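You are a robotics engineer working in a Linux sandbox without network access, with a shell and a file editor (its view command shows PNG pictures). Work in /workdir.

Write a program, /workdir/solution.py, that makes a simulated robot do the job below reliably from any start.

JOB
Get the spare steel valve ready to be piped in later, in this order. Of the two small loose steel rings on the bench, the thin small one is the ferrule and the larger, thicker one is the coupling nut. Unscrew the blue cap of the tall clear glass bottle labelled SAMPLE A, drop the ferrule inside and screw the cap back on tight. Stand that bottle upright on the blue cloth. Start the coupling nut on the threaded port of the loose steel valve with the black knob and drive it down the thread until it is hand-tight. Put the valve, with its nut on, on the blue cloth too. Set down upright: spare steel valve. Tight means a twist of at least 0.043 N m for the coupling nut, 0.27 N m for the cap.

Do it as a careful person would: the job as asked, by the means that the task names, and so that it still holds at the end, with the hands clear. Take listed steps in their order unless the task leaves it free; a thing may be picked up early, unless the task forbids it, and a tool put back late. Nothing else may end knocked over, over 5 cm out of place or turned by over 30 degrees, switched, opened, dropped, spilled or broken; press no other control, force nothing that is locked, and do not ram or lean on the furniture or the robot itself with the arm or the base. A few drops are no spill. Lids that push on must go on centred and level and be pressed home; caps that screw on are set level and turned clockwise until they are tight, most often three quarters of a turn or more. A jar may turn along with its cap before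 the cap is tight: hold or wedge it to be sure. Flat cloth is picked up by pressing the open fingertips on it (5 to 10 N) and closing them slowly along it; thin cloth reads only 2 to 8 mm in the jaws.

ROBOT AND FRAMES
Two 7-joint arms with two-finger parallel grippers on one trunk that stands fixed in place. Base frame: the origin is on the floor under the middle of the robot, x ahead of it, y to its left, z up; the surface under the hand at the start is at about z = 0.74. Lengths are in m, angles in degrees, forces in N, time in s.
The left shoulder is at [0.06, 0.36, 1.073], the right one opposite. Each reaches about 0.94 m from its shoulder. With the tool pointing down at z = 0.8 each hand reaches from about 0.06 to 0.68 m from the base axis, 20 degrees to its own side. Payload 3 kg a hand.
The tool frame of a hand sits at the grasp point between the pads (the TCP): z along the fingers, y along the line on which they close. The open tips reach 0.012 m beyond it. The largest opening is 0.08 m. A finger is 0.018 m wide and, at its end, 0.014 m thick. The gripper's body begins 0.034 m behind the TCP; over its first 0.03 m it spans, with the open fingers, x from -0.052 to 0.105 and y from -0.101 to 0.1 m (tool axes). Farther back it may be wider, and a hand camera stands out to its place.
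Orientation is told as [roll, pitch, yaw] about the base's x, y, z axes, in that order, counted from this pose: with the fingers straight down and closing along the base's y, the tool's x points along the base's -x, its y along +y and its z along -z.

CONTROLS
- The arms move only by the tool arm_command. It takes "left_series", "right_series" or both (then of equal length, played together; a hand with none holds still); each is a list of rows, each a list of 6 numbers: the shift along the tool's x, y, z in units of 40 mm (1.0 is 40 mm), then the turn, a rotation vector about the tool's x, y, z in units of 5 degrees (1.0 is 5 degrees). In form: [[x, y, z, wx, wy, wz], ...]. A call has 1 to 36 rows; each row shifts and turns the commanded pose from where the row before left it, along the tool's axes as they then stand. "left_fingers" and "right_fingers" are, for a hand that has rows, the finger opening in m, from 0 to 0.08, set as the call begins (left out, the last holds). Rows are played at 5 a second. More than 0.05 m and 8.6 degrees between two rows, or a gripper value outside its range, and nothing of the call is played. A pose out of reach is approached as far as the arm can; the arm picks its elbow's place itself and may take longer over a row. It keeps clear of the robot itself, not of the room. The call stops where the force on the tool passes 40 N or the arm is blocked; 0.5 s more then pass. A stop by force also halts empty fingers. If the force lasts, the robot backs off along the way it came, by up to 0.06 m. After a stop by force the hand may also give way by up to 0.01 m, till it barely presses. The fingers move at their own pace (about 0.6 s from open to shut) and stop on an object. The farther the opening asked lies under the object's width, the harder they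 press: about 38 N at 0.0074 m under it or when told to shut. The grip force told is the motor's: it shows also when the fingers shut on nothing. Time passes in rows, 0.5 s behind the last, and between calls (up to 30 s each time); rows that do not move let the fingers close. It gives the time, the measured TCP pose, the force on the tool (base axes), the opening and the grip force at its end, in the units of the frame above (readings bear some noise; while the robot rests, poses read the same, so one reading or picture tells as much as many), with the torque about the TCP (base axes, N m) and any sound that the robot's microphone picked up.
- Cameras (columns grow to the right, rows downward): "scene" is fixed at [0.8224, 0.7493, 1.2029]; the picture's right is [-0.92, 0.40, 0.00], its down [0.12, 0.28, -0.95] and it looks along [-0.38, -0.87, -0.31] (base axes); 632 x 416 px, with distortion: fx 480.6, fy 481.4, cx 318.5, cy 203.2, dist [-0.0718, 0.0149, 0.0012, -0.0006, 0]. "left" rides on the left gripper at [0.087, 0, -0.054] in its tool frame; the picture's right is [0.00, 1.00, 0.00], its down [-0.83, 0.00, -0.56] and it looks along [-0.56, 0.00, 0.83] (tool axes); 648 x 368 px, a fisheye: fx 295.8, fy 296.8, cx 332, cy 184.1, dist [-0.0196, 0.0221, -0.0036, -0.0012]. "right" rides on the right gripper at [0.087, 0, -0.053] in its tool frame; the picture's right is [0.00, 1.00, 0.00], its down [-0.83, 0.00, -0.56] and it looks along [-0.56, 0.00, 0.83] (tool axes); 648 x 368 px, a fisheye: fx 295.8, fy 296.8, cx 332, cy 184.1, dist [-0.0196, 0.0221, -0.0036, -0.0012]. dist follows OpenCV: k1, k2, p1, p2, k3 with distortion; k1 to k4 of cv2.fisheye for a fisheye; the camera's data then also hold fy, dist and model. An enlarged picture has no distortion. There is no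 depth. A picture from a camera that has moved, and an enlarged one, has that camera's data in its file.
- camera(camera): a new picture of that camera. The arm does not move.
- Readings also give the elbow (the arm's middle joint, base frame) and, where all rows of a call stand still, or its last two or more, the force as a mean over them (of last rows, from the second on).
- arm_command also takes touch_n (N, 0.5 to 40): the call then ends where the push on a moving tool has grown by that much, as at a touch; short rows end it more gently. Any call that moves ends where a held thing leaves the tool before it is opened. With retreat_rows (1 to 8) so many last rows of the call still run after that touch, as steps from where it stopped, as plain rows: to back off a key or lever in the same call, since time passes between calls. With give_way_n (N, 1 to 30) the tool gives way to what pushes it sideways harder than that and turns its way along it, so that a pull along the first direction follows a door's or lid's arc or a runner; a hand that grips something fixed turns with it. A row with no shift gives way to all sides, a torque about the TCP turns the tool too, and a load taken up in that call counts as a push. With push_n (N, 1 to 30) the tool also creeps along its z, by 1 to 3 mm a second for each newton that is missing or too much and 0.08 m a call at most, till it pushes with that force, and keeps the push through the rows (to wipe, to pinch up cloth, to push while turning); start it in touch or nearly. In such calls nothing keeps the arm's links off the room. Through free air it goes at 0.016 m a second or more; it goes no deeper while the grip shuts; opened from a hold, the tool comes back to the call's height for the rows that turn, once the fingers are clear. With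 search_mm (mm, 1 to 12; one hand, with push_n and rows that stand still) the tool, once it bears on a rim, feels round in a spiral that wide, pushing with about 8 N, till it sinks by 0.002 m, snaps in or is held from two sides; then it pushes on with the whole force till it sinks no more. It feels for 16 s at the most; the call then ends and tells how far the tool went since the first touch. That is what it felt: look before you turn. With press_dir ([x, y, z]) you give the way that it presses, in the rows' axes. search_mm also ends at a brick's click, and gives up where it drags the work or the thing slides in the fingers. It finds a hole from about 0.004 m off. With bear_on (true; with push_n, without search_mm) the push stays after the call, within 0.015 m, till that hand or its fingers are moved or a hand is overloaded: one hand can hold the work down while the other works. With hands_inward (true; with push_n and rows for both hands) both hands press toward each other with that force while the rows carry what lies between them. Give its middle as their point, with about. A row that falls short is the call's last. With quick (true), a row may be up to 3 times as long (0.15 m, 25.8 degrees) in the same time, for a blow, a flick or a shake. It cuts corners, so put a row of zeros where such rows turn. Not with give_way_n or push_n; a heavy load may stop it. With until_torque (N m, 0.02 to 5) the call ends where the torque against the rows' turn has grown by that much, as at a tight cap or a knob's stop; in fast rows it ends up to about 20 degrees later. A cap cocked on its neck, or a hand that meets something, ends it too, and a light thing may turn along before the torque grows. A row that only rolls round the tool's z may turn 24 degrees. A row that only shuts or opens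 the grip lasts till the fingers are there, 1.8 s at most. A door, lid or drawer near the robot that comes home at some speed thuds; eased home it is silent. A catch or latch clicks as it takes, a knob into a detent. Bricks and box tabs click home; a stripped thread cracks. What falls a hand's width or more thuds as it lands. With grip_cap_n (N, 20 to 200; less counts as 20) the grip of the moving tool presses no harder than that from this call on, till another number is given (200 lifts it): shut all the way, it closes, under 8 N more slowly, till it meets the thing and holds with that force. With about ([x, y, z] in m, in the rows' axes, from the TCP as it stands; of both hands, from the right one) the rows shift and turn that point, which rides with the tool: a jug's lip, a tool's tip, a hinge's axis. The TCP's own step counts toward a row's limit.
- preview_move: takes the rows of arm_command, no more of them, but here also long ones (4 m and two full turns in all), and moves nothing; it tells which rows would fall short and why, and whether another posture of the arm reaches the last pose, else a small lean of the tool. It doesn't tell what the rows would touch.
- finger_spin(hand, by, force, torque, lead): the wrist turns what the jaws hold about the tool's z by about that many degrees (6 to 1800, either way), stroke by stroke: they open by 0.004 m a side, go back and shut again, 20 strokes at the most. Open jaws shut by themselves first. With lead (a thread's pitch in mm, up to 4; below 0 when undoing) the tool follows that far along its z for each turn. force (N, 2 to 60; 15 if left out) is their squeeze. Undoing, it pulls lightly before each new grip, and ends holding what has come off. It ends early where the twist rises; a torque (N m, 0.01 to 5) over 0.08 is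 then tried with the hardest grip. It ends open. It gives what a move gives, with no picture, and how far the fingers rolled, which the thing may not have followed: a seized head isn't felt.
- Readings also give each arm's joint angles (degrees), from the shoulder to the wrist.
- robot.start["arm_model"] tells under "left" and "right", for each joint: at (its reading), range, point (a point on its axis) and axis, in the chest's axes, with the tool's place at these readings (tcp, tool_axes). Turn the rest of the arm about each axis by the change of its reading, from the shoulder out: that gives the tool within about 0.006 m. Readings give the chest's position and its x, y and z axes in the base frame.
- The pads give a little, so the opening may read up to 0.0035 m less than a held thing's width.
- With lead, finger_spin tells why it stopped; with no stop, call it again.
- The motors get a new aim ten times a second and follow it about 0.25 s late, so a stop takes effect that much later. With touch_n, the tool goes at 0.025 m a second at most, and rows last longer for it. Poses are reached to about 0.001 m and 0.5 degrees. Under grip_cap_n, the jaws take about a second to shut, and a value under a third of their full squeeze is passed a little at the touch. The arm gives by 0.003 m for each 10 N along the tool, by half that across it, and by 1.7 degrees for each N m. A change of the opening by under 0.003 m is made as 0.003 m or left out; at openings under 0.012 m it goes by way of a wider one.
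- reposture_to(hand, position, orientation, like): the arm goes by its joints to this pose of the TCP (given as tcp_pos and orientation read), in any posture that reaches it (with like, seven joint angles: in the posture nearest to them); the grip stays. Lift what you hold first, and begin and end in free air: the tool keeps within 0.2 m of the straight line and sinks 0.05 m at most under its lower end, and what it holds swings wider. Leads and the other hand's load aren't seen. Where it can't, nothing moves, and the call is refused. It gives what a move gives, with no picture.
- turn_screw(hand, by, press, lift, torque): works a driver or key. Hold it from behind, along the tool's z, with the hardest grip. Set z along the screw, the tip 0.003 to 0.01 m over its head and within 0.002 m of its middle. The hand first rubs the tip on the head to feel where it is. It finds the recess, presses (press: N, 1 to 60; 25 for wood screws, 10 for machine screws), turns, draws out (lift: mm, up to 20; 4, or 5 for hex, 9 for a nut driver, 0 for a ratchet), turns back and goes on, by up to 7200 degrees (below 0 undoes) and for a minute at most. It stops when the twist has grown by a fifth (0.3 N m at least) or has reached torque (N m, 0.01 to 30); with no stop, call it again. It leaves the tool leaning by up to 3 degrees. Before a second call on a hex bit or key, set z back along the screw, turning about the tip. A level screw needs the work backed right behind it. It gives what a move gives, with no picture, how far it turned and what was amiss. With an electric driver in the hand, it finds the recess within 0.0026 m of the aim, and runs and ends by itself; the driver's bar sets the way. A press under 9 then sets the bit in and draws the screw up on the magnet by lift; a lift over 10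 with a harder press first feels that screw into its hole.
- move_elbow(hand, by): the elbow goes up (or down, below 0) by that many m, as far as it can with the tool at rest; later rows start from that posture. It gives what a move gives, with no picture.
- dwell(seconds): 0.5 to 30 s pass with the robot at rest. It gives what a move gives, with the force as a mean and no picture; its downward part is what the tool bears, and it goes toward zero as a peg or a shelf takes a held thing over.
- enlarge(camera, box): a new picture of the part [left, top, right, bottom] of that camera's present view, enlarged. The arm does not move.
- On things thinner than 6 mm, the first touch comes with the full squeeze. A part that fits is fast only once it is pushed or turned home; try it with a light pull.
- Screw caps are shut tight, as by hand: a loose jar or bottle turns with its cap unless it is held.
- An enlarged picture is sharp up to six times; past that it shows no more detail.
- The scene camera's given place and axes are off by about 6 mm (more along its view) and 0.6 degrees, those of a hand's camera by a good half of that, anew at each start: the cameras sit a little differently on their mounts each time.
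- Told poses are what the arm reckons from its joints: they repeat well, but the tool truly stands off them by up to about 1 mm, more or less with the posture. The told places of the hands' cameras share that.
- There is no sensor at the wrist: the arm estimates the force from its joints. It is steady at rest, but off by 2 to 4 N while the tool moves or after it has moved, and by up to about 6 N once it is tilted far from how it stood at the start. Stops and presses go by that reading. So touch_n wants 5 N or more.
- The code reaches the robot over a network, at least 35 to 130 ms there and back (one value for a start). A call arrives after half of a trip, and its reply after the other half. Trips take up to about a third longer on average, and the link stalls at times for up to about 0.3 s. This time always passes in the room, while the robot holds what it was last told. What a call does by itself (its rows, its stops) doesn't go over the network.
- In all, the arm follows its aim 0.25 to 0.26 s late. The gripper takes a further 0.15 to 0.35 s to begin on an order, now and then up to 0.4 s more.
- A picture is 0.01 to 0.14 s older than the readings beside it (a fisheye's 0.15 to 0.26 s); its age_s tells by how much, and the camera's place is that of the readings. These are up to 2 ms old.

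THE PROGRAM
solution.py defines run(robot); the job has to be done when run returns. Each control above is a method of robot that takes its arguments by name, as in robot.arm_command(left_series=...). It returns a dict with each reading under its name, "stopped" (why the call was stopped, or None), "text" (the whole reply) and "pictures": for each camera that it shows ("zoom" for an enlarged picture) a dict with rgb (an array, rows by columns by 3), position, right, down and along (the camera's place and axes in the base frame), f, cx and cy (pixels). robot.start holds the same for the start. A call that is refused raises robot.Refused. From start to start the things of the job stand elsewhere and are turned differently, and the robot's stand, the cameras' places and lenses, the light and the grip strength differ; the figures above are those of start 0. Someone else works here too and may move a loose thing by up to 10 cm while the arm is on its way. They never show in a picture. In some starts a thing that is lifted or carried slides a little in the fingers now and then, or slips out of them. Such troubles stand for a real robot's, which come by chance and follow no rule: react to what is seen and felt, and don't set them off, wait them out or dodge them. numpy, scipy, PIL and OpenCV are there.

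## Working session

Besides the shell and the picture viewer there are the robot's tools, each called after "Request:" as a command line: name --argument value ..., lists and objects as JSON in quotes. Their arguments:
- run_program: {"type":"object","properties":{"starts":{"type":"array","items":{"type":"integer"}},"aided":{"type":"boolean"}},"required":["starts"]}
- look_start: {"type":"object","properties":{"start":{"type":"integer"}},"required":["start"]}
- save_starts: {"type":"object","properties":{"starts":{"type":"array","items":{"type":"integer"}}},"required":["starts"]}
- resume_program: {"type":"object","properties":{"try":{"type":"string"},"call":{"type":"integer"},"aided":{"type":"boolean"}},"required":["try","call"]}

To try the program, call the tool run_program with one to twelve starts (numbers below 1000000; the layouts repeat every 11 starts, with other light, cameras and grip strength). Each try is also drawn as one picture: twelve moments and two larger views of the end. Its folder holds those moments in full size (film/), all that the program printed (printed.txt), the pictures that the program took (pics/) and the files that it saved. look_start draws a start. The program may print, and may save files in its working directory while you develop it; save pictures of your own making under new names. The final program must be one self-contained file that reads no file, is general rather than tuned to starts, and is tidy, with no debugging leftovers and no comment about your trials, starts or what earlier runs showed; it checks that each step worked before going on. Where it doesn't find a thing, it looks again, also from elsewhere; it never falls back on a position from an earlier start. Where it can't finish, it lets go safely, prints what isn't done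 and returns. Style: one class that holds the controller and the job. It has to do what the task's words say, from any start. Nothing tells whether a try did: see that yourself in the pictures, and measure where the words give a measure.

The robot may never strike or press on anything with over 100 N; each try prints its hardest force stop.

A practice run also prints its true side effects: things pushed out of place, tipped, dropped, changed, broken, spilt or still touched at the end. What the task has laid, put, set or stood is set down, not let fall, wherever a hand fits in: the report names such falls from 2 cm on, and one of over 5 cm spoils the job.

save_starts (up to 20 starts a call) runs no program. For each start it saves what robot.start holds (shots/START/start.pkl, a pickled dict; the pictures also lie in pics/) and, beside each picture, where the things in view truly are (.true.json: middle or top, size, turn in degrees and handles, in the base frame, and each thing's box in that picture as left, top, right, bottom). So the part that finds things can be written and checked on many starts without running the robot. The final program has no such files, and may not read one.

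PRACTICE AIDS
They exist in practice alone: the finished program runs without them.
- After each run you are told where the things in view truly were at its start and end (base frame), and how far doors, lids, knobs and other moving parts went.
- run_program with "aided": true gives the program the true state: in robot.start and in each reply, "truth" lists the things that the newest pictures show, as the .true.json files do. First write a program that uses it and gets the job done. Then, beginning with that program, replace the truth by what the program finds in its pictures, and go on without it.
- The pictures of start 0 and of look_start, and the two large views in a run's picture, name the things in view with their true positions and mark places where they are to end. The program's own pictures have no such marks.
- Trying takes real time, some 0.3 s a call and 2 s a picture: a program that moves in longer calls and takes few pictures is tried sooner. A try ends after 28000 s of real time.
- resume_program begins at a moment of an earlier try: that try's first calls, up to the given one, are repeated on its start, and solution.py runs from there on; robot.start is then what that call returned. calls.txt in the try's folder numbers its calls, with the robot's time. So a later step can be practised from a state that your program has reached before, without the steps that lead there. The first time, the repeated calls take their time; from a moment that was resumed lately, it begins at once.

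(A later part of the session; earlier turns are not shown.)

```bash
cd /workdir && ls && ls runs | tail -20 && wc -l main.py && sed -n 1,330p main.py
```

```text
b.sh
base.py
brief.py
cal.py
data.py
dev.py
ed.py
kin.py
last.py
lay.py
lg.sh
m2.py
m3.py
m4.py
main.py
maps.py
old
pics
prep.py
runs
sh.py
short.py
shots
solution.py
start0
t5.py
t6.py
t7.py
top.py
util.py
v
x1.py
x2.py
019_start5
019_start6
019_start7
019_start8
019_start9
020_start3
021_start11
022_start12
022_start13
022_start14
022_start17
022_start20
022_start21
023_start11
024_start12
024_start13
024_start14
024_start17
024_start20
024_start21
995 main.py
"""Seals the ferrule in the sample bottle, fits the coupling nut to the valve, and stands both on the cloth.

The right hand looks, carries and turns; the left hand steadies the bottle or the valve from the side.
Parts are recognised by their round edges, in pictures warped to a plan view at the height of each edge.
Lengths are in m, angles in degrees.
"""
import itertools
from types import SimpleNamespace

import cv2
import numpy as np
from scipy import ndimage
from scipy.optimize import least_squares
from scipy.spatial.transform import Rotation

BENCH = 0.74
UP = np.array([0.0, 0.0, 1.0])
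FINGERS_DOWN = np.diag([-1.0, 1.0, -1.0])
SHOULDERS = {"left": np.array([0.06, 0.36, 1.073]), "right": np.array([0.06, -0.36, 1.073])}
REST = {"left": np.array([0.35, 0.45, 1.15]), "right": np.array([0.45, -0.36, 1.1])}
TRAVEL_HEIGHT = 0.99
HOVER = 0.07
WIDE_OPEN = 0.08

# The bench map: a grid in x and y, and the heights at which free room is worked out.
CELL = 0.004
MAP_X = np.arange(0.18, 1.08, CELL)
MAP_Y = np.arange(-0.76, 0.48, CELL)
MAP_SPOTS = np.stack(np.meshgrid(MAP_X, MAP_Y, [BENCH], indexing="ij"), -1)[:, :, 0]
LAYER = 0.008
LAYERS = BENCH + LAYER * np.arange(42)

# Poses of the right hand from which the whole bench is seen: x, y, z, yaw, lean.
SURVEY = [(0.44, -0.46, 1.05, 0, 28), (0.44, -0.20, 1.05, 10, 28), (0.42, 0.06, 1.07, 30, 28),
          (0.50, -0.10, 1.04, 90, 20), (0.50, -0.36, 1.04, 90, 20), (0.60, -0.45, 1.10, 170, 30),
          (0.60, -0.20, 1.10, 180, 30), (0.60, 0.05, 1.10, 200, 30), (0.74, -0.10, 1.06, 195, 34),
          (0.76, -0.34, 1.06, 180, 34)]

# The gripper behind its fingers, as boxes in the tool frame: two opposite corners each.
HAND_BOXES = [((-0.03, -0.11, -0.113), (0.03, 0.11, -0.037)), ((0.03, -0.015, -0.09), (0.113, 0.015, -0.042)),
              ((-0.053, -0.03, -0.087), (-0.03, 0.03, -0.048)), ((-0.04, -0.06, -0.29), (0.04, 0.045, -0.13))]

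# Round edges that show from above: radius and height over the bench.
CAPPED_EDGES = [(0.0234, 0.141)]
MOUTH_EDGES = [(0.0153, 0.136), (0.0184, 0.136)]
CAP_EDGES = [(0.0234, 0.025)]
FERRULE_EDGES = [(0.0072, 0.005), (0.0124, 0.005)]
NUT_EDGES = [(0.0084, 0.015), (0.0164, 0.015)]
PORT_EDGES = [(0.008, 0.1), (0.0135, 0.1), (0.0235, 0.053)]
FITTED_EDGES = [(0.0084, 0.102), (0.0164, 0.102), (0.0235, 0.053)]


class ValveJob:
    """The controller of both arms, and the job. A step that goes wrong raises RuntimeError and is tried anew."""

    def __init__(self, robot):
        self.robot = robot
        self.state = dict(robot.start)
        # match: the least edge score that counts as seen; grip: the TCP's height over the part's foot;
        # width: what the jaws read on it; spot: where its foot was last seen.
        self.bottle = SimpleNamespace(name="bottle", edges=CAPPED_EDGES, match=0.42, radius=0.036, height=0.142,
                                      grip=0.134, width=0.047, spot=None)
        self.cap = SimpleNamespace(name="cap", edges=CAP_EDGES, match=0.42, radius=0.024, height=0.026,
                                   grip=0.018, width=0.047, spot=None)
        self.ferrule = SimpleNamespace(name="ferrule", edges=FERRULE_EDGES, match=0.36, radius=0.013, height=0.008,
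                                       grip=0.0135, width=0.024, spot=None)
        self.nut = SimpleNamespace(name="nut", edges=NUT_EDGES, match=0.45, radius=0.017, height=0.015,
                                   grip=0.015, width=0.032, spot=None)
        self.valve = SimpleNamespace(name="valve", edges=PORT_EDGES, match=0.2, radius=0.066, height=0.1,
                                     grip=0.098, width=0.026, spot=None)
        self.parts = [self.bottle, self.cap, self.ferrule, self.nut, self.valve]
        self.held = None        # the part in the right hand
        self.grasp = None       # the pose in which it was taken
        self.steadied = None    # the part in the left hand
        self.side_hold = None   # how the left hand got there
        self.mount_error = np.zeros(6)
        self.lens = self.view_from(robot.start["pictures"]["right"])
        self.unblocked = self.past_the_hand(self.lens)
        self.hand_points = np.vstack([self.box_points(*corners) for corners in HAND_BOXES])
        self.views = []
        self.relief = self.bare = self.cloth = self.room = None

    # ------------------------------------------------------------------ geometry

    @staticmethod
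    def toward(heading):
        return np.array([np.cos(np.radians(heading)), np.sin(np.radians(heading)), 0.0])

    @staticmethod
    def wrapped(angle, middle=0.0):
        return (angle - middle + 180) % 360 - 180 + middle

    @staticmethod
    def apart(first, second):
        """Distance in plan."""
        return np.linalg.norm((first - second)[..., :2], axis=-1)

    @staticmethod
    def bearing(position, hand="right"):
        """The heading of a position as seen from a shoulder."""
        offset = position - SHOULDERS[hand]
        return np.degrees(np.arctan2(offset[1], offset[0]))

    @staticmethod
    def orient(yaw, lean=0.0):
        """Tool axes for a yaw, with the fingers swung about their closing line toward the camera's side."""
        return Rotation.from_euler("yz", [lean, yaw], degrees=True).as_matrix() @ FINGERS_DOWN

    def swing_and_yaw(self, position, axes, hand="right"):
        """Splits tool axes into a swing off the vertical and a yaw, counted within the wrist's range."""
        hinge = np.cross(-UP, axes[:, 2])
        size = np.linalg.norm(hinge)
        swing = hinge / max(size, 1e-9) * np.arctan2(size, -axes[2, 2])
        upright = Rotation.from_rotvec(-swing).as_matrix() @ axes @ FINGERS_DOWN
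        middle = self.bearing(position) + 45 if hand == "right" else 0.0
        return swing, self.wrapped(np.degrees(np.arctan2(upright[1, 0], upright[0, 0])), middle)

    @staticmethod
    def wrist(position, axes, hand="right"):
        """The middle of the wrist's pitch joint, and the way from the tool's axis to it."""
        flange = position - 0.207 * axes[:, 2]
        inward = SHOULDERS[hand] - flange
        inward -= inward @ axes[:, 2] * axes[:, 2]
        inward /= np.linalg.norm(inward)
        return flange + 0.088 * inward, inward

    def stretch(self, position, axes, hand="right"):
        """Distance from the shoulder to the wrist; the arm spans from 0.225 to 0.719."""
        return np.linalg.norm(self.wrist(position, axes, hand)[0] - SHOULDERS[hand])

    def strain(self, position, axes):
        """A cost that grows as the right arm comes near to folding up or stretching out."""
        stretch = self.stretch(position, axes)
        return max(0.0, (0.26 - stretch) / 0.025, (stretch - 0.712) / 0.012) ** 2

    @staticmethod
    def box_points(low, high):
        ticks = [np.linspace(a, b, int(abs(b - a) / 0.025) + 2) for a, b in zip(low, high)]
        return np.array(list(itertools.product(*ticks)))

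    def hand_shape(self, position, axes, opening, hand="right"):
        """Points that outline the fingers, the gripper and the wrist in a pose."""
        fingers = [(x, side * (opening / 2 + thickness), z) for x in (-0.009, 0.009) for side in (-1, 1)
                   for thickness, z in ((0.014, 0.012), (0.02, -0.01), (0.028, -0.03))]
        middle, inward = self.wrist(position, axes, hand)
        across = np.cross(axes[:, 2], inward) * (1 if hand == "right" else -1)
        housing = self.box_points((-0.045, -0.056, -0.045), (0.045, 0.13, 0.045))
        return np.vstack([position + np.vstack([fingers, self.hand_points]) @ axes.T,
                          middle + housing @ np.array([inward, across, axes[:, 2]])])

    def part_shape(self, part, foot):
        return foot + part.radius * np.array([self.toward(angle) for angle in range(0, 360, 20)])

    @staticmethod
    def opening_for(part):
        return min(WIDE_OPEN, part.width + 0.028)

    # ------------------------------------------------------------------ arms

    def call(self, control, **arguments):
        reply = getattr(self.robot, control)(**arguments)
        self.state.update(reply)
        return reply

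    def pose(self, hand="right"):
        turn = Rotation.from_euler("xyz", self.state[hand + "_orientation"], degrees=True)
        return np.array(self.state[hand + "_tcp_pos"], float), turn.as_matrix() @ FINGERS_DOWN

    def yaw(self):
        return self.swing_and_yaw(*self.pose())[1]

    def rows(self, hand, poses, step, turn):
        """The rows that lead from where the hand stands through these poses."""
        position, axes = self.pose(hand)
        rows = []
        for goal, goal_axes in poses:
            start = position
            swing, yaw = self.swing_and_yaw(position, axes, hand)
            goal_swing, goal_yaw = self.swing_and_yaw(goal, goal_axes, hand)
            angle = abs(goal_yaw - yaw) + np.degrees(np.linalg.norm(goal_swing - swing))
            count = max(1, int(np.ceil(max(np.linalg.norm(goal - start) / step, angle / turn))))
            for share in np.arange(1, count + 1) / count:
                next_position = start + share * (goal - start)
                next_axes = (Rotation.from_rotvec(swing + share * (goal_swing - swing)).as_matrix()
                             @ self.orient(yaw + share * (goal_yaw - yaw)))
                spin = Rotation.from_matrix(axes.T @ next_axes).as_rotvec(degrees=True)
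                rows.append([*(axes.T @ (next_position - position) / 0.04).tolist(), *(spin / 5).tolist()])
                position, axes = next_position, next_axes
        return rows

    def play(self, hand, rows, opening=None, **options):
        """Plays rows; gives the reason if they were stopped."""
        if opening is not None:
            options[hand + "_fingers"] = opening
        for first in range(0, len(rows), 36):
            stopped = self.call("arm_command", **{hand + "_series": rows[first:first + 36]}, **options)["stopped"]
            if stopped:
                return stopped
        return None

    def move(self, *poses, hand="right", step=0.04, **options):
        return self.play(hand, self.rows(hand, poses, step, 7.5), **options)

    def go(self, *poses, hand="right", within=0.004, **options):
        """A move that has to arrive; it is corrected while it ends farther off than within."""
        for way in (poses, poses[-1:], poses[-1:]):
            stopped = self.move(*way, hand=hand, **options)
            if stopped:
                raise RuntimeError(f"the {hand} hand was held up ({stopped})")
            miss = np.linalg.norm(self.pose(hand)[0] - poses[-1][0])
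            if miss < within:
                return
        if miss > 0.004:
            raise RuntimeError(f"the {hand} hand fell short")

    def reaches(self, *poses, hand="right"):
        rows = self.rows(hand, poses, 0.1, 25)
        return "fall short" not in self.robot.preview_move(**{hand + "_series": rows[:36]})["text"]

    def grip(self, opening, hand="right", **options):
        self.play(hand, [[0.0] * 6] * 3, opening, **options)
        return self.state[hand + "_grip_width"]

    def holds(self, part):
        return abs(self.state["right_grip_width"] - part.width) < 0.005

    def touch_down(self, lowest):
        """Lowers the right hand gently toward a pose; gives the height at which it bears on something, or None."""
        return self.pose()[0][2] if self.move(lowest, step=0.002, touch_n=5) else None

    def twist(self, angle, rise=0.0, pace=6.0, **options):
        """Turns the right hand clockwise; gives the reason of a stop and how far it got."""
        count = int(np.ceil(abs(angle) / pace))
        before = self.yaw()
        stopped = self.play("right", [[0.0, 0.0, -rise / count / 0.04, 0.0, 0.0, angle / count / 5]] * count,
                            **options)
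        return stopped, before - self.yaw()

    def aloft(self, position):
        """The place above a position from which the right hand travels freely."""
        radius = np.clip(self.apart(position, SHOULDERS["right"]), 0.38, 0.76 if position[2] > 1.0 else 0.72)
        above = SHOULDERS["right"] + radius * self.toward(self.bearing(position))
        above[2] = max(position[2], TRAVEL_HEIGHT)
        return above

    def way_to(self, position, axes):
        here, present = self.pose()
        return [(self.aloft(here), present), (self.aloft(position), axes), (position, axes)]

    # ------------------------------------------------------------------ pictures

    def view_from(self, picture):
        """A picture of the right hand's camera, with the camera's told place in the tool frame."""
        position, axes = self.pose()
        return SimpleNamespace(
            rgb=picture["rgb"], position=position, axes=axes, mount=(picture["position"] - position) @ axes,
            aim=axes.T @ np.array([picture["right"], picture["down"], picture["along"]], float).T,
            focus=np.array([picture["f"], picture.get("fy", picture["f"])]),
            centre=np.array([picture["cx"], picture["cy"]]),
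            fisheye=picture["dist"] if picture.get("model") == "fisheye" else None)

    def camera_pose(self, view, error=None):
        error = self.mount_error if error is None else error
        return (view.position + view.axes @ (view.mount + error[:3]),
                view.axes @ Rotation.from_rotvec(error[3:]).as_matrix() @ view.aim)

    @staticmethod
    def bulge(view, angle):
        return np.polyval([*view.fisheye[::-1], 1.0], angle ** 2)

    def pixels(self, view, points):
        place, axes = self.camera_pose(view)
        seen = ((points - place) @ axes).astype(np.float32)
        if view.fisheye is None:
            scale = 1 / np.maximum(seen[..., 2], 1e-6)
        else:
            off_axis = np.hypot(seen[..., 0], seen[..., 1]) + 1e-9
            angle = np.minimum(np.arctan2(off_axis, seen[..., 2]), 1.5)
            scale = angle * self.bulge(view, angle) / off_axis
        return (seen[..., :2] * scale[..., None] * view.focus + view.centre).astype(np.float32)

    def rays(self, view, pixels):
        """Directions of a fisheye picture's pixels, in the camera's axes."""
        flat = (pixels - view.centre) / view.focus
        angle = radius = np.linalg.norm(flat, axis=-1, keepdims=True) + 1e-9
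        for _ in range(10):
            angle = radius / self.bulge(view, angle)
        return np.concatenate([flat / radius * np.sin(angle), np.cos(angle)], -1)

    def past_the_hand(self, view):
        """The pixels of a wide picture that the open gripper leaves free."""
        pixels = np.dstack(np.mgrid[:view.rgb.shape[0], :view.rgb.shape[1]][::-1])
        rays = self.rays(view, pixels) @ view.aim.T
        hit = view.mount + rays * (0.02 - view.mount[0]) / np.minimum(rays[..., :1], -1e-6)
        fingers = (hit[..., 2] < 0.012) & (abs(hit[..., 1]) > 0.026) & (abs(hit[..., 1]) < 0.075)
        rim = np.linalg.norm(pixels - view.centre, axis=-1) > 305
        return (~(fingers | (hit[..., 2] < -0.018) | rim)).astype(np.uint8)

    def wide_view(self):
        self.call("dwell", seconds=0.5)
        return self.view_from(self.call("camera", camera="right")["pictures"]["right"])

    def close_view(self, point, reach):
        """An enlarged picture of what lies within reach of a point."""
        self.call("dwell", seconds=0.5)
        self.lens.position, self.lens.axes = self.pose()
        size = np.array(self.lens.rgb.shape[1::-1])
        distance = np.linalg.norm(point - self.camera_pose(self.lens)[0])
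        half = int(min(self.lens.focus[0] * reach / distance, size[1] / 2 - 1))
        middle = np.clip(self.pixels(self.lens, point), half, size - half).astype(int)
        box = [*(middle - half).tolist(), *(middle + half).tolist()]
        return self.view_from(self.call("enlarge", camera="right", box=box)["pictures"]["zoom"])

    def plan_view(self, view, spots, height, image=None):
        """Warps a picture onto a grid of spots, at a height over the bench."""
        image = view.rgb if image is None else image
        return cv2.remap(image, self.pixels(view, spots + height * UP), None, cv2.INTER_LINEAR)

    @staticmethod
    def patch(middle, reach, cell):
        ticks = np.arange(-reach, reach + cell / 2, cell)
        return np.stack(np.meshgrid(middle[0] + ticks, middle[1] + ticks, [BENCH], indexing="ij"), -1)[:, :, 0]

    def calibrate(self, views):
        """Finds how the camera sits on its mount, so that the rays of matching features meet."""
        sift = cv2.SIFT_create(2000, contrastThreshold=0.015)
        features = []
        for view in views:
            points, codes = sift.detectAndCompute(cv2.cvtColor(view.rgb, cv2.COLOR_RGB2GRAY), self.unblocked)
            features.append((self.rays(view, np.array([point.pt for point in points]) - 0.25), codes))
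```

```bash
cd /workdir && sed -n 330,620p main.py
```

```text
            features.append((self.rays(view, np.array([point.pt for point in points]) - 0.25), codes))
        pairs = []
        for i, j in itertools.combinations(range(len(views)), 2):
            for best, second in cv2.BFMatcher().knnMatch(features[i][1], features[j][1], 2):
                if best.distance < 0.8 * second.distance:
                    pairs.append((i, j, features[i][0][best.queryIdx], features[j][0][best.trainIdx]))
        first, second, first_rays, second_rays = map(np.array, zip(*pairs))

        def meeting(error):
            places, axes = map(np.array, zip(*[self.camera_pose(view, error) for view in views]))
            a = np.einsum("nij,nj->ni", axes[first], first_rays)
            b = np.einsum("nij,nj->ni", axes[second], second_rays)
            base, normal = places[second] - places[first], np.cross(a, b)
            spread = np.linalg.norm(normal, axis=1) + 1e-9
            normal /= spread[:, None]
            ranges = np.array([np.sum(np.cross(base, ray) * normal, 1) / spread for ray in (b, a)])
            height = places[first, 2] + a[:, 2] * ranges[0]
            plausible = (ranges.min(0) > 0.15) & (ranges.min(0) < 0.9) & (spread > 0.1) & (abs(height - 0.85) < 0.15)
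            return np.sum(base * normal, 1) / (np.hypot(*ranges) + 1e-9), plausible

        error = np.zeros(6)
        for gate, scale in ((0.03, 0.005), (0.008, 0.002), (0.005, 0.0015)):
            miss, used = meeting(error)
            used &= abs(miss) < gate
            if used.sum() < 100:
                raise RuntimeError("the pictures show too little to set up the camera")
            error = least_squares(lambda e: np.r_[meeting(e)[0][used], 0.3 * e[:3], 0.15 * e[3:]], error,
                                  loss="cauchy", f_scale=scale, x_scale=0.01).x
        self.mount_error = error

    # ------------------------------------------------------------------ finding parts

    def edge_score(self, view, edges, spots, blur):
        """For each spot, how evenly all of these round edges show about it."""
        cell = spots[1, 0, 0] - spots[0, 0, 0]
        fields, scores = {}, []
        for radius, height in edges:
            if height not in fields:
                shade = np.log(self.plan_view(view, spots, height).astype(np.float32) + 15)
                shade = cv2.GaussianBlur(shade, (0, 0), blur)
                gx, gy = cv2.Sobel(shade, -1, 1, 0) / 8, cv2.Sobel(shade, -1, 0, 1) / 8
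                power = (gx * gx + gy * gy).sum(2) + 0.0022
                fields[height] = (gx * gx - gy * gy).sum(2) / power, (2 * gx * gy).sum(2) / power
            size = int(radius / cell) + 4
            y, x = np.mgrid[-size:size + 1, -size:size + 1]
            angle = np.arctan2(y, x)
            ring = np.exp(-((np.hypot(x, y) - radius / cell) / 0.99) ** 2)
            sectors = []
            for middle in np.radians(np.arange(0, 360, 60)):
                weight = ring * np.exp(8 * np.cos(angle - middle))
                weight /= weight.sum()
                sectors.append(sum(cv2.filter2D(field, -1, (weight * wave(2 * angle)).astype(np.float32))
                                   for field, wave in zip(fields[height], (np.cos, np.sin))))
            scores.append(np.mean(sectors, 0) - 0.7 * np.std(sectors, 0))
        return (np.mean(scores, 0) + np.min(scores, 0)) / 2

    def candidates(self, part, views, middle, reach):
        """The likeliest spots of a part in a square about middle, best first."""
        spots = self.patch(middle, reach, 0.001 if part.edges[-1][0] < 0.02 else 0.0015)
        best = np.zeros((2 if len(views) < 6 else 3, *spots.shape[:2]), np.float32)
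        for view in views:
            best = np.sort([*best, self.edge_score(view, part.edges, spots, 0.7)], 0)[1:]
        score = best.mean(0)
        score[self.apart(spots, SHOULDERS["right"]) > 0.93] = 0
        for other in self.parts:
            if other is not part and other.spot is not None:
                score[self.apart(spots, other.spot) < min(other.radius, 0.03)] = 0
        found = []
        for _ in range(3):
            peak = np.unravel_index(score.argmax(), score.shape)
            if score[peak] > 0.3 * part.match:
                found.append(spots[peak].copy())
            score[self.apart(spots, spots[peak]) < 0.025] = 0
        return found

    def sighting(self, part, guess):
        """The exact spot of a part near a guess, as seen from where the hand is; None if it is not there."""
        view = self.close_view(guess + np.mean([height for _, height in part.edges]) * UP, 0.06)
        spots = self.patch(guess, 0.05, 0.0005)
        score = self.edge_score(view, part.edges, spots, 1.0) * (self.apart(spots, guess) < 0.025)
        peak = np.unravel_index(score.argmax(), score.shape)
        spot = spots[peak]
        if score[peak] < part.match:
            return None
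        if part is self.ferrule:
            as_nut = self.edge_score(view, self.nut.edges, spots, 1.0)[self.apart(spots, spot) < 0.01].max()
            if as_nut > score[peak]:
                return None
        weight = np.maximum(score - 0.7 * score[peak], 0) * (self.apart(spots, spot) < 0.002)
        return np.tensordot(weight, spots, 2) / weight.sum()

    def views_from(self, poses):
        views = []
        for position, axes in poses:
            way = self.way_to(position, axes)
            if self.reaches(*way) and not self.move(*way, opening=WIDE_OPEN):
                views.append(self.wide_view())
        if not views:
            raise RuntimeError("no place to look from is in reach")
        return views

    def survey_views(self):
        return self.views_from([(np.array(pose[:3]), self.orient(*pose[3:])) for pose in SURVEY])

    def views_about(self, spot, turns=(20, 100, 180)):
        """Pictures straight down on a spot, with the hand on different sides."""
        return self.views_from([(self.aloft(spot), self.orient(self.bearing(spot) + turn, 30)) for turn in turns])

    def guesses(self, part):
        """Spots at which to try for a part: where it was, then from new looks near there, then all over."""
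        last = part.spot
        if last is not None:
            yield last
            yield from self.candidates(part, self.views_about(last), last, 0.2)
        yield from self.candidates(part, self.survey_views(), np.array([0.62, -0.18]), 0.44)

    def knob_heading(self):
        """Which way the valve's knob points, by the green collar next to it."""
        spot = self.valve.spot
        self.go(*self.way_to(self.aloft(spot), self.orient(self.bearing(spot) + 45, 30)))
        spots = self.patch(spot, 0.06, 0.001)
        red, green, blue = self.plan_view(self.close_view(spot + 0.03 * UP, 0.09), spots, 0.035).astype(float).T
        greenness = ((green - red) / (green + red + 20) * (green > 0.85 * blue)).T
        greenness = cv2.GaussianBlur(greenness, (0, 0), 3) * (abs(self.apart(spots, spot) - 0.042) < 0.01)
        offset = spots[np.unravel_index(greenness.argmax(), greenness.shape)] - spot
        return np.degrees(np.arctan2(offset[1], offset[0]))

    # ------------------------------------------------------------------ the bench map

    def top_view(self, views):
        """The bench's colours from above, and which cells were seen."""
        stack = np.array([self.plan_view(view, MAP_SPOTS, 0.0) for view in views], float)
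        seen = np.array([self.plan_view(view, MAP_SPOTS, 0.0, self.unblocked) > 0 for view in views])
        top = np.ma.median(np.ma.array(stack, mask=np.repeat(~seen[..., None], 3, -1)), 0)
        return top.filled(0.0), seen.any(0)

    def map_cloth(self, views):
        """Maps how far each cell lies inside the blue cloth (below 0: outside it)."""
        top, seen = self.top_view(views)
        blueness = (top[..., 2] + 10) / (top[..., 0] + 10)
        blue = (blueness > 1.22 * np.median(blueness[seen])) & (top[..., 1] > np.median(top[seen, 1]))
        labels, _ = ndimage.label(ndimage.binary_opening(blue, iterations=3))
        sizes = np.bincount(labels.ravel(), minlength=2)[1:]
        if sizes.max() * CELL ** 2 < 0.015:
            raise RuntimeError("the blue cloth is not to be seen")
        outline = cv2.convexHull(cv2.findNonZero((labels == sizes.argmax() + 1).astype(np.uint8)))
        cloth = cv2.fillConvexPoly(np.zeros(labels.shape, np.uint8), outline, 1)
        self.cloth = CELL * (ndimage.distance_transform_edt(cloth) - ndimage.distance_transform_edt(1 - cloth))

    def cloth_middle(self):
        return MAP_SPOTS[self.cloth > 0].mean(0)

    def map_bare(self, views):
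        """Maps how far each cell lies from anything that is not bare bench."""
        top, seen = self.top_view(views)
        brightness = top.max(2)
        bare = seen & (brightness < 1.3 * np.median(brightness[seen]) + 45) & (self.cloth < 0)
        self.bare = CELL * ndimage.distance_transform_edt(ndimage.binary_closing(bare, iterations=1))

    def map_relief(self, views):
        """Maps the height of what stands on the bench: the level at which the pictures agree best."""
        shades = [np.dstack([cv2.GaussianBlur(np.log(cv2.cvtColor(view.rgb, cv2.COLOR_RGB2GRAY) + np.float32(15)),
                                              (0, 0), 1.0), self.unblocked.astype(np.float32)]) for view in views]
        heights = LAYER * np.arange(27)
        costs, exposure = [], None
        for height in heights:
            plans = np.array([self.plan_view(view, MAP_SPOTS, height, shade) for view, shade in zip(views, shades)])
            shade, seen = plans[..., 0], ndimage.minimum_filter(plans[..., 1] > 0.99, (1, 3, 3))
            if exposure is None:
                mean = (shade * seen).sum(0) / np.maximum(seen.sum(0), 1)
                exposure = np.float32([np.median((one - mean)[mask]) for one, mask in zip(shade, seen)])
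            shade = shade - exposure[:, None, None]
            slope = np.array(np.gradient(shade, axis=(1, 2)))
            slope /= np.sqrt((slope ** 2).sum(0) + 0.03 ** 2)
            total, count = np.full(shade.shape[1:], -0.5, np.float32), 2
            for i, j in itertools.combinations(range(len(views)), 2):
                both = seen[i] & seen[j]
                agreement = (slope[:, i] * slope[:, j] - 0.3 * (slope[:, i] - slope[:, j]) ** 2).sum(0)
                total += both * (agreement + 0.25 - np.minimum(abs(shade[i] - shade[j]), 0.6) / 1.2)
                count = count + both
            costs.append(0.6 * min(height, 0.05) - cv2.GaussianBlur(total / count, (0, 0), 1.5))
        smoothed = 0
        for axis, direction in itertools.product((1, 2), (1, -1)):
            run = np.moveaxis(np.array(costs), axis, 0)[::direction]
            for line in range(1, len(run)):
                before = run[line - 1] - run[line - 1].min(0)
                run[line] += np.minimum(np.minimum(before, ndimage.minimum_filter1d(before, 3, 0) + 0.45), 3.0)
            smoothed = smoothed + np.moveaxis(run[::direction], 0, axis)
        relief = ndimage.grey_opening(heights[smoothed.argmin(0)], (5, 5))
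        for part in (self.bottle, self.valve):
            if part.spot is not None:
                relief[self.apart(MAP_SPOTS, part.spot) < 0.06] = 0
        relief[MAP_X < MAP_SPOTS[self.cloth > 0, 0].min() + 0.03] = 0
        labels, _ = ndimage.label(relief > 0.02)
        solid = np.bincount(labels.ravel(), np.where(self.bare > 0, 0.2, 1.0).ravel()) * CELL ** 2 > 0.0015
        self.relief = relief * (solid[labels] & (labels > 0))

    @staticmethod
    def cells(points):
        return (np.clip(np.rint((points[..., 0] - MAP_X[0]) / CELL).astype(int), 0, len(MAP_X) - 1),
                np.clip(np.rint((points[..., 1] - MAP_Y[0]) / CELL).astype(int), 0, len(MAP_Y) - 1))

    def map_room(self, *ignored):
        """Maps, layer by layer, the distance to the relief, the other parts and the steadying hand."""
        tops = self.relief.copy()
        for part in self.parts:
            if part.spot is not None and not any(part is other for other in ignored):
                covered = self.apart(MAP_SPOTS, part.spot) < part.radius
                tops[covered] = np.maximum(tops[covered], part.height)
        if self.steadied:
            points = self.hand_shape(*self.pose("left"), self.state["left_grip_width"], "left")
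            np.maximum.at(tops, self.cells(points), points[:, 2] - BENCH)
        self.room = np.array([CELL * cv2.distanceTransform(
            ((tops == 0) | (BENCH + tops + 0.008 < level)).astype(np.uint8), cv2.DIST_L2, 5) for level in LAYERS])

    def crowding(self, points, wanted=0.04):
        """A cost from 0, where the points have the wanted room about them, to 1, where they touch something."""
        layers = np.clip(((points[..., 2] - BENCH) / LAYER).astype(int), 0, len(LAYERS) - 1)
        room = self.room[(layers, *self.cells(points))].min(-1)
        return np.maximum(1 - room / wanted, 0) ** 2

    # ------------------------------------------------------------------ picking up and setting down

    def plan_grasp(self, part, spot, turn):
        """The roomiest grasp in reach, with a yaw near turn off the arm's bearing; leaned only if it must be."""
        self.map_room(part)
        bearing = self.bearing(spot)
        upright = [(angle, 0, 0.0) for angle in range(-105, 196, 15)]
        leaned = [(angle, lean, 0.0) for angle in (-30, -15, 0, 15, 30, 150, 165, 180, 195)
                  for lean in (8, 14, 20, 26, 33, 40, 47)]
        outstretched = [(180, 47, short) for short in np.arange(0.002, part.radius - 0.002, 0.001)]
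        options = []
        for angle, lean, short in upright + leaned + outstretched:
            axes = self.orient(bearing + angle, lean)
            position = spot + part.grip * UP - short * self.toward(bearing)
            hover = position - HOVER * axes[:, 2]
            if self.stretch(position, axes) > 0.719:
                continue
            crowding = max(self.crowding(self.hand_shape(place, axes, self.opening_for(part)))
                           for place in (position, hover, (hover + self.aloft(hover)) / 2))
            cost = (2 * crowding + self.strain(position, axes) + abs(angle - turn) / 1500
                    + (0.15 + lean / 200 if lean else 0) + 30 * short)
            if crowding < 0.9:
                options.append((cost, SimpleNamespace(position=position, axes=axes, lean=lean, short=short)))
        for _, grasp in sorted(options, key=lambda option: option[0])[:10]:
            if self.reaches(*self.way_to(grasp.position - HOVER * grasp.axes[:, 2], grasp.axes),
                            (grasp.position + 0.002 * UP, grasp.axes)):
                return grasp
        return None

    def hover_over(self, part, turn=90):
        """Finds a part and leaves the open hand over it; gives the grasp."""
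        for guess in self.guesses(part):
            for _ in range(3):
                grasp = self.plan_grasp(part, guess, turn)
                if grasp is None:
                    break
                self.go(*self.way_to(grasp.position - HOVER * grasp.axes[:, 2], grasp.axes), opening=WIDE_OPEN)
                spot = self.sighting(part, guess)
                if spot is None:
                    break
                part.spot = spot
                if self.apart(spot, guess) < (0.001 if grasp.short else 0.006):
                    grasp.position += spot - guess
                    return grasp
                guess = spot
        raise RuntimeError(f"the {part.name} is not to be found within reach")

    def pick(self, part, turn=90):
        grasp = self.hover_over(part, turn)
        position, axes = grasp.position, grasp.axes
        self.go((position - 0.03 * axes[:, 2], axes), (position + 0.006 * UP, axes), step=0.01, touch_n=8,
                opening=self.opening_for(part))
        if part.grip < 0.016:
            bench = self.touch_down((position - 0.006 * UP, axes))
            if bench is None or bench > position[2] + 0.004:
                raise RuntimeError(f"the fingers did not come down beside the {part.name}")
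            position[2] = bench + 0.0015
        self.go((position, axes), step=0.004, within=0.001)
        self.grip(0.0, grip_cap_n=20 if grasp.short else 200)
        if not self.holds(part):
            raise RuntimeError(f"the jaws missed the {part.name}")
        grasp.position = self.pose()[0]
        self.held, self.grasp = part, grasp

    def route(self, goal, yaw, bend):
        """Poses that take the held part on a curve to a goal, as low as is clear, and what they cost."""
        part, grasp = self.held, self.grasp
        start, first_yaw = self.pose()[0], self.yaw()
        middle = (start + goal) / 2 + bend * np.cross(UP, goal - start)
        length = self.apart(start, middle) + self.apart(middle, goal)
```

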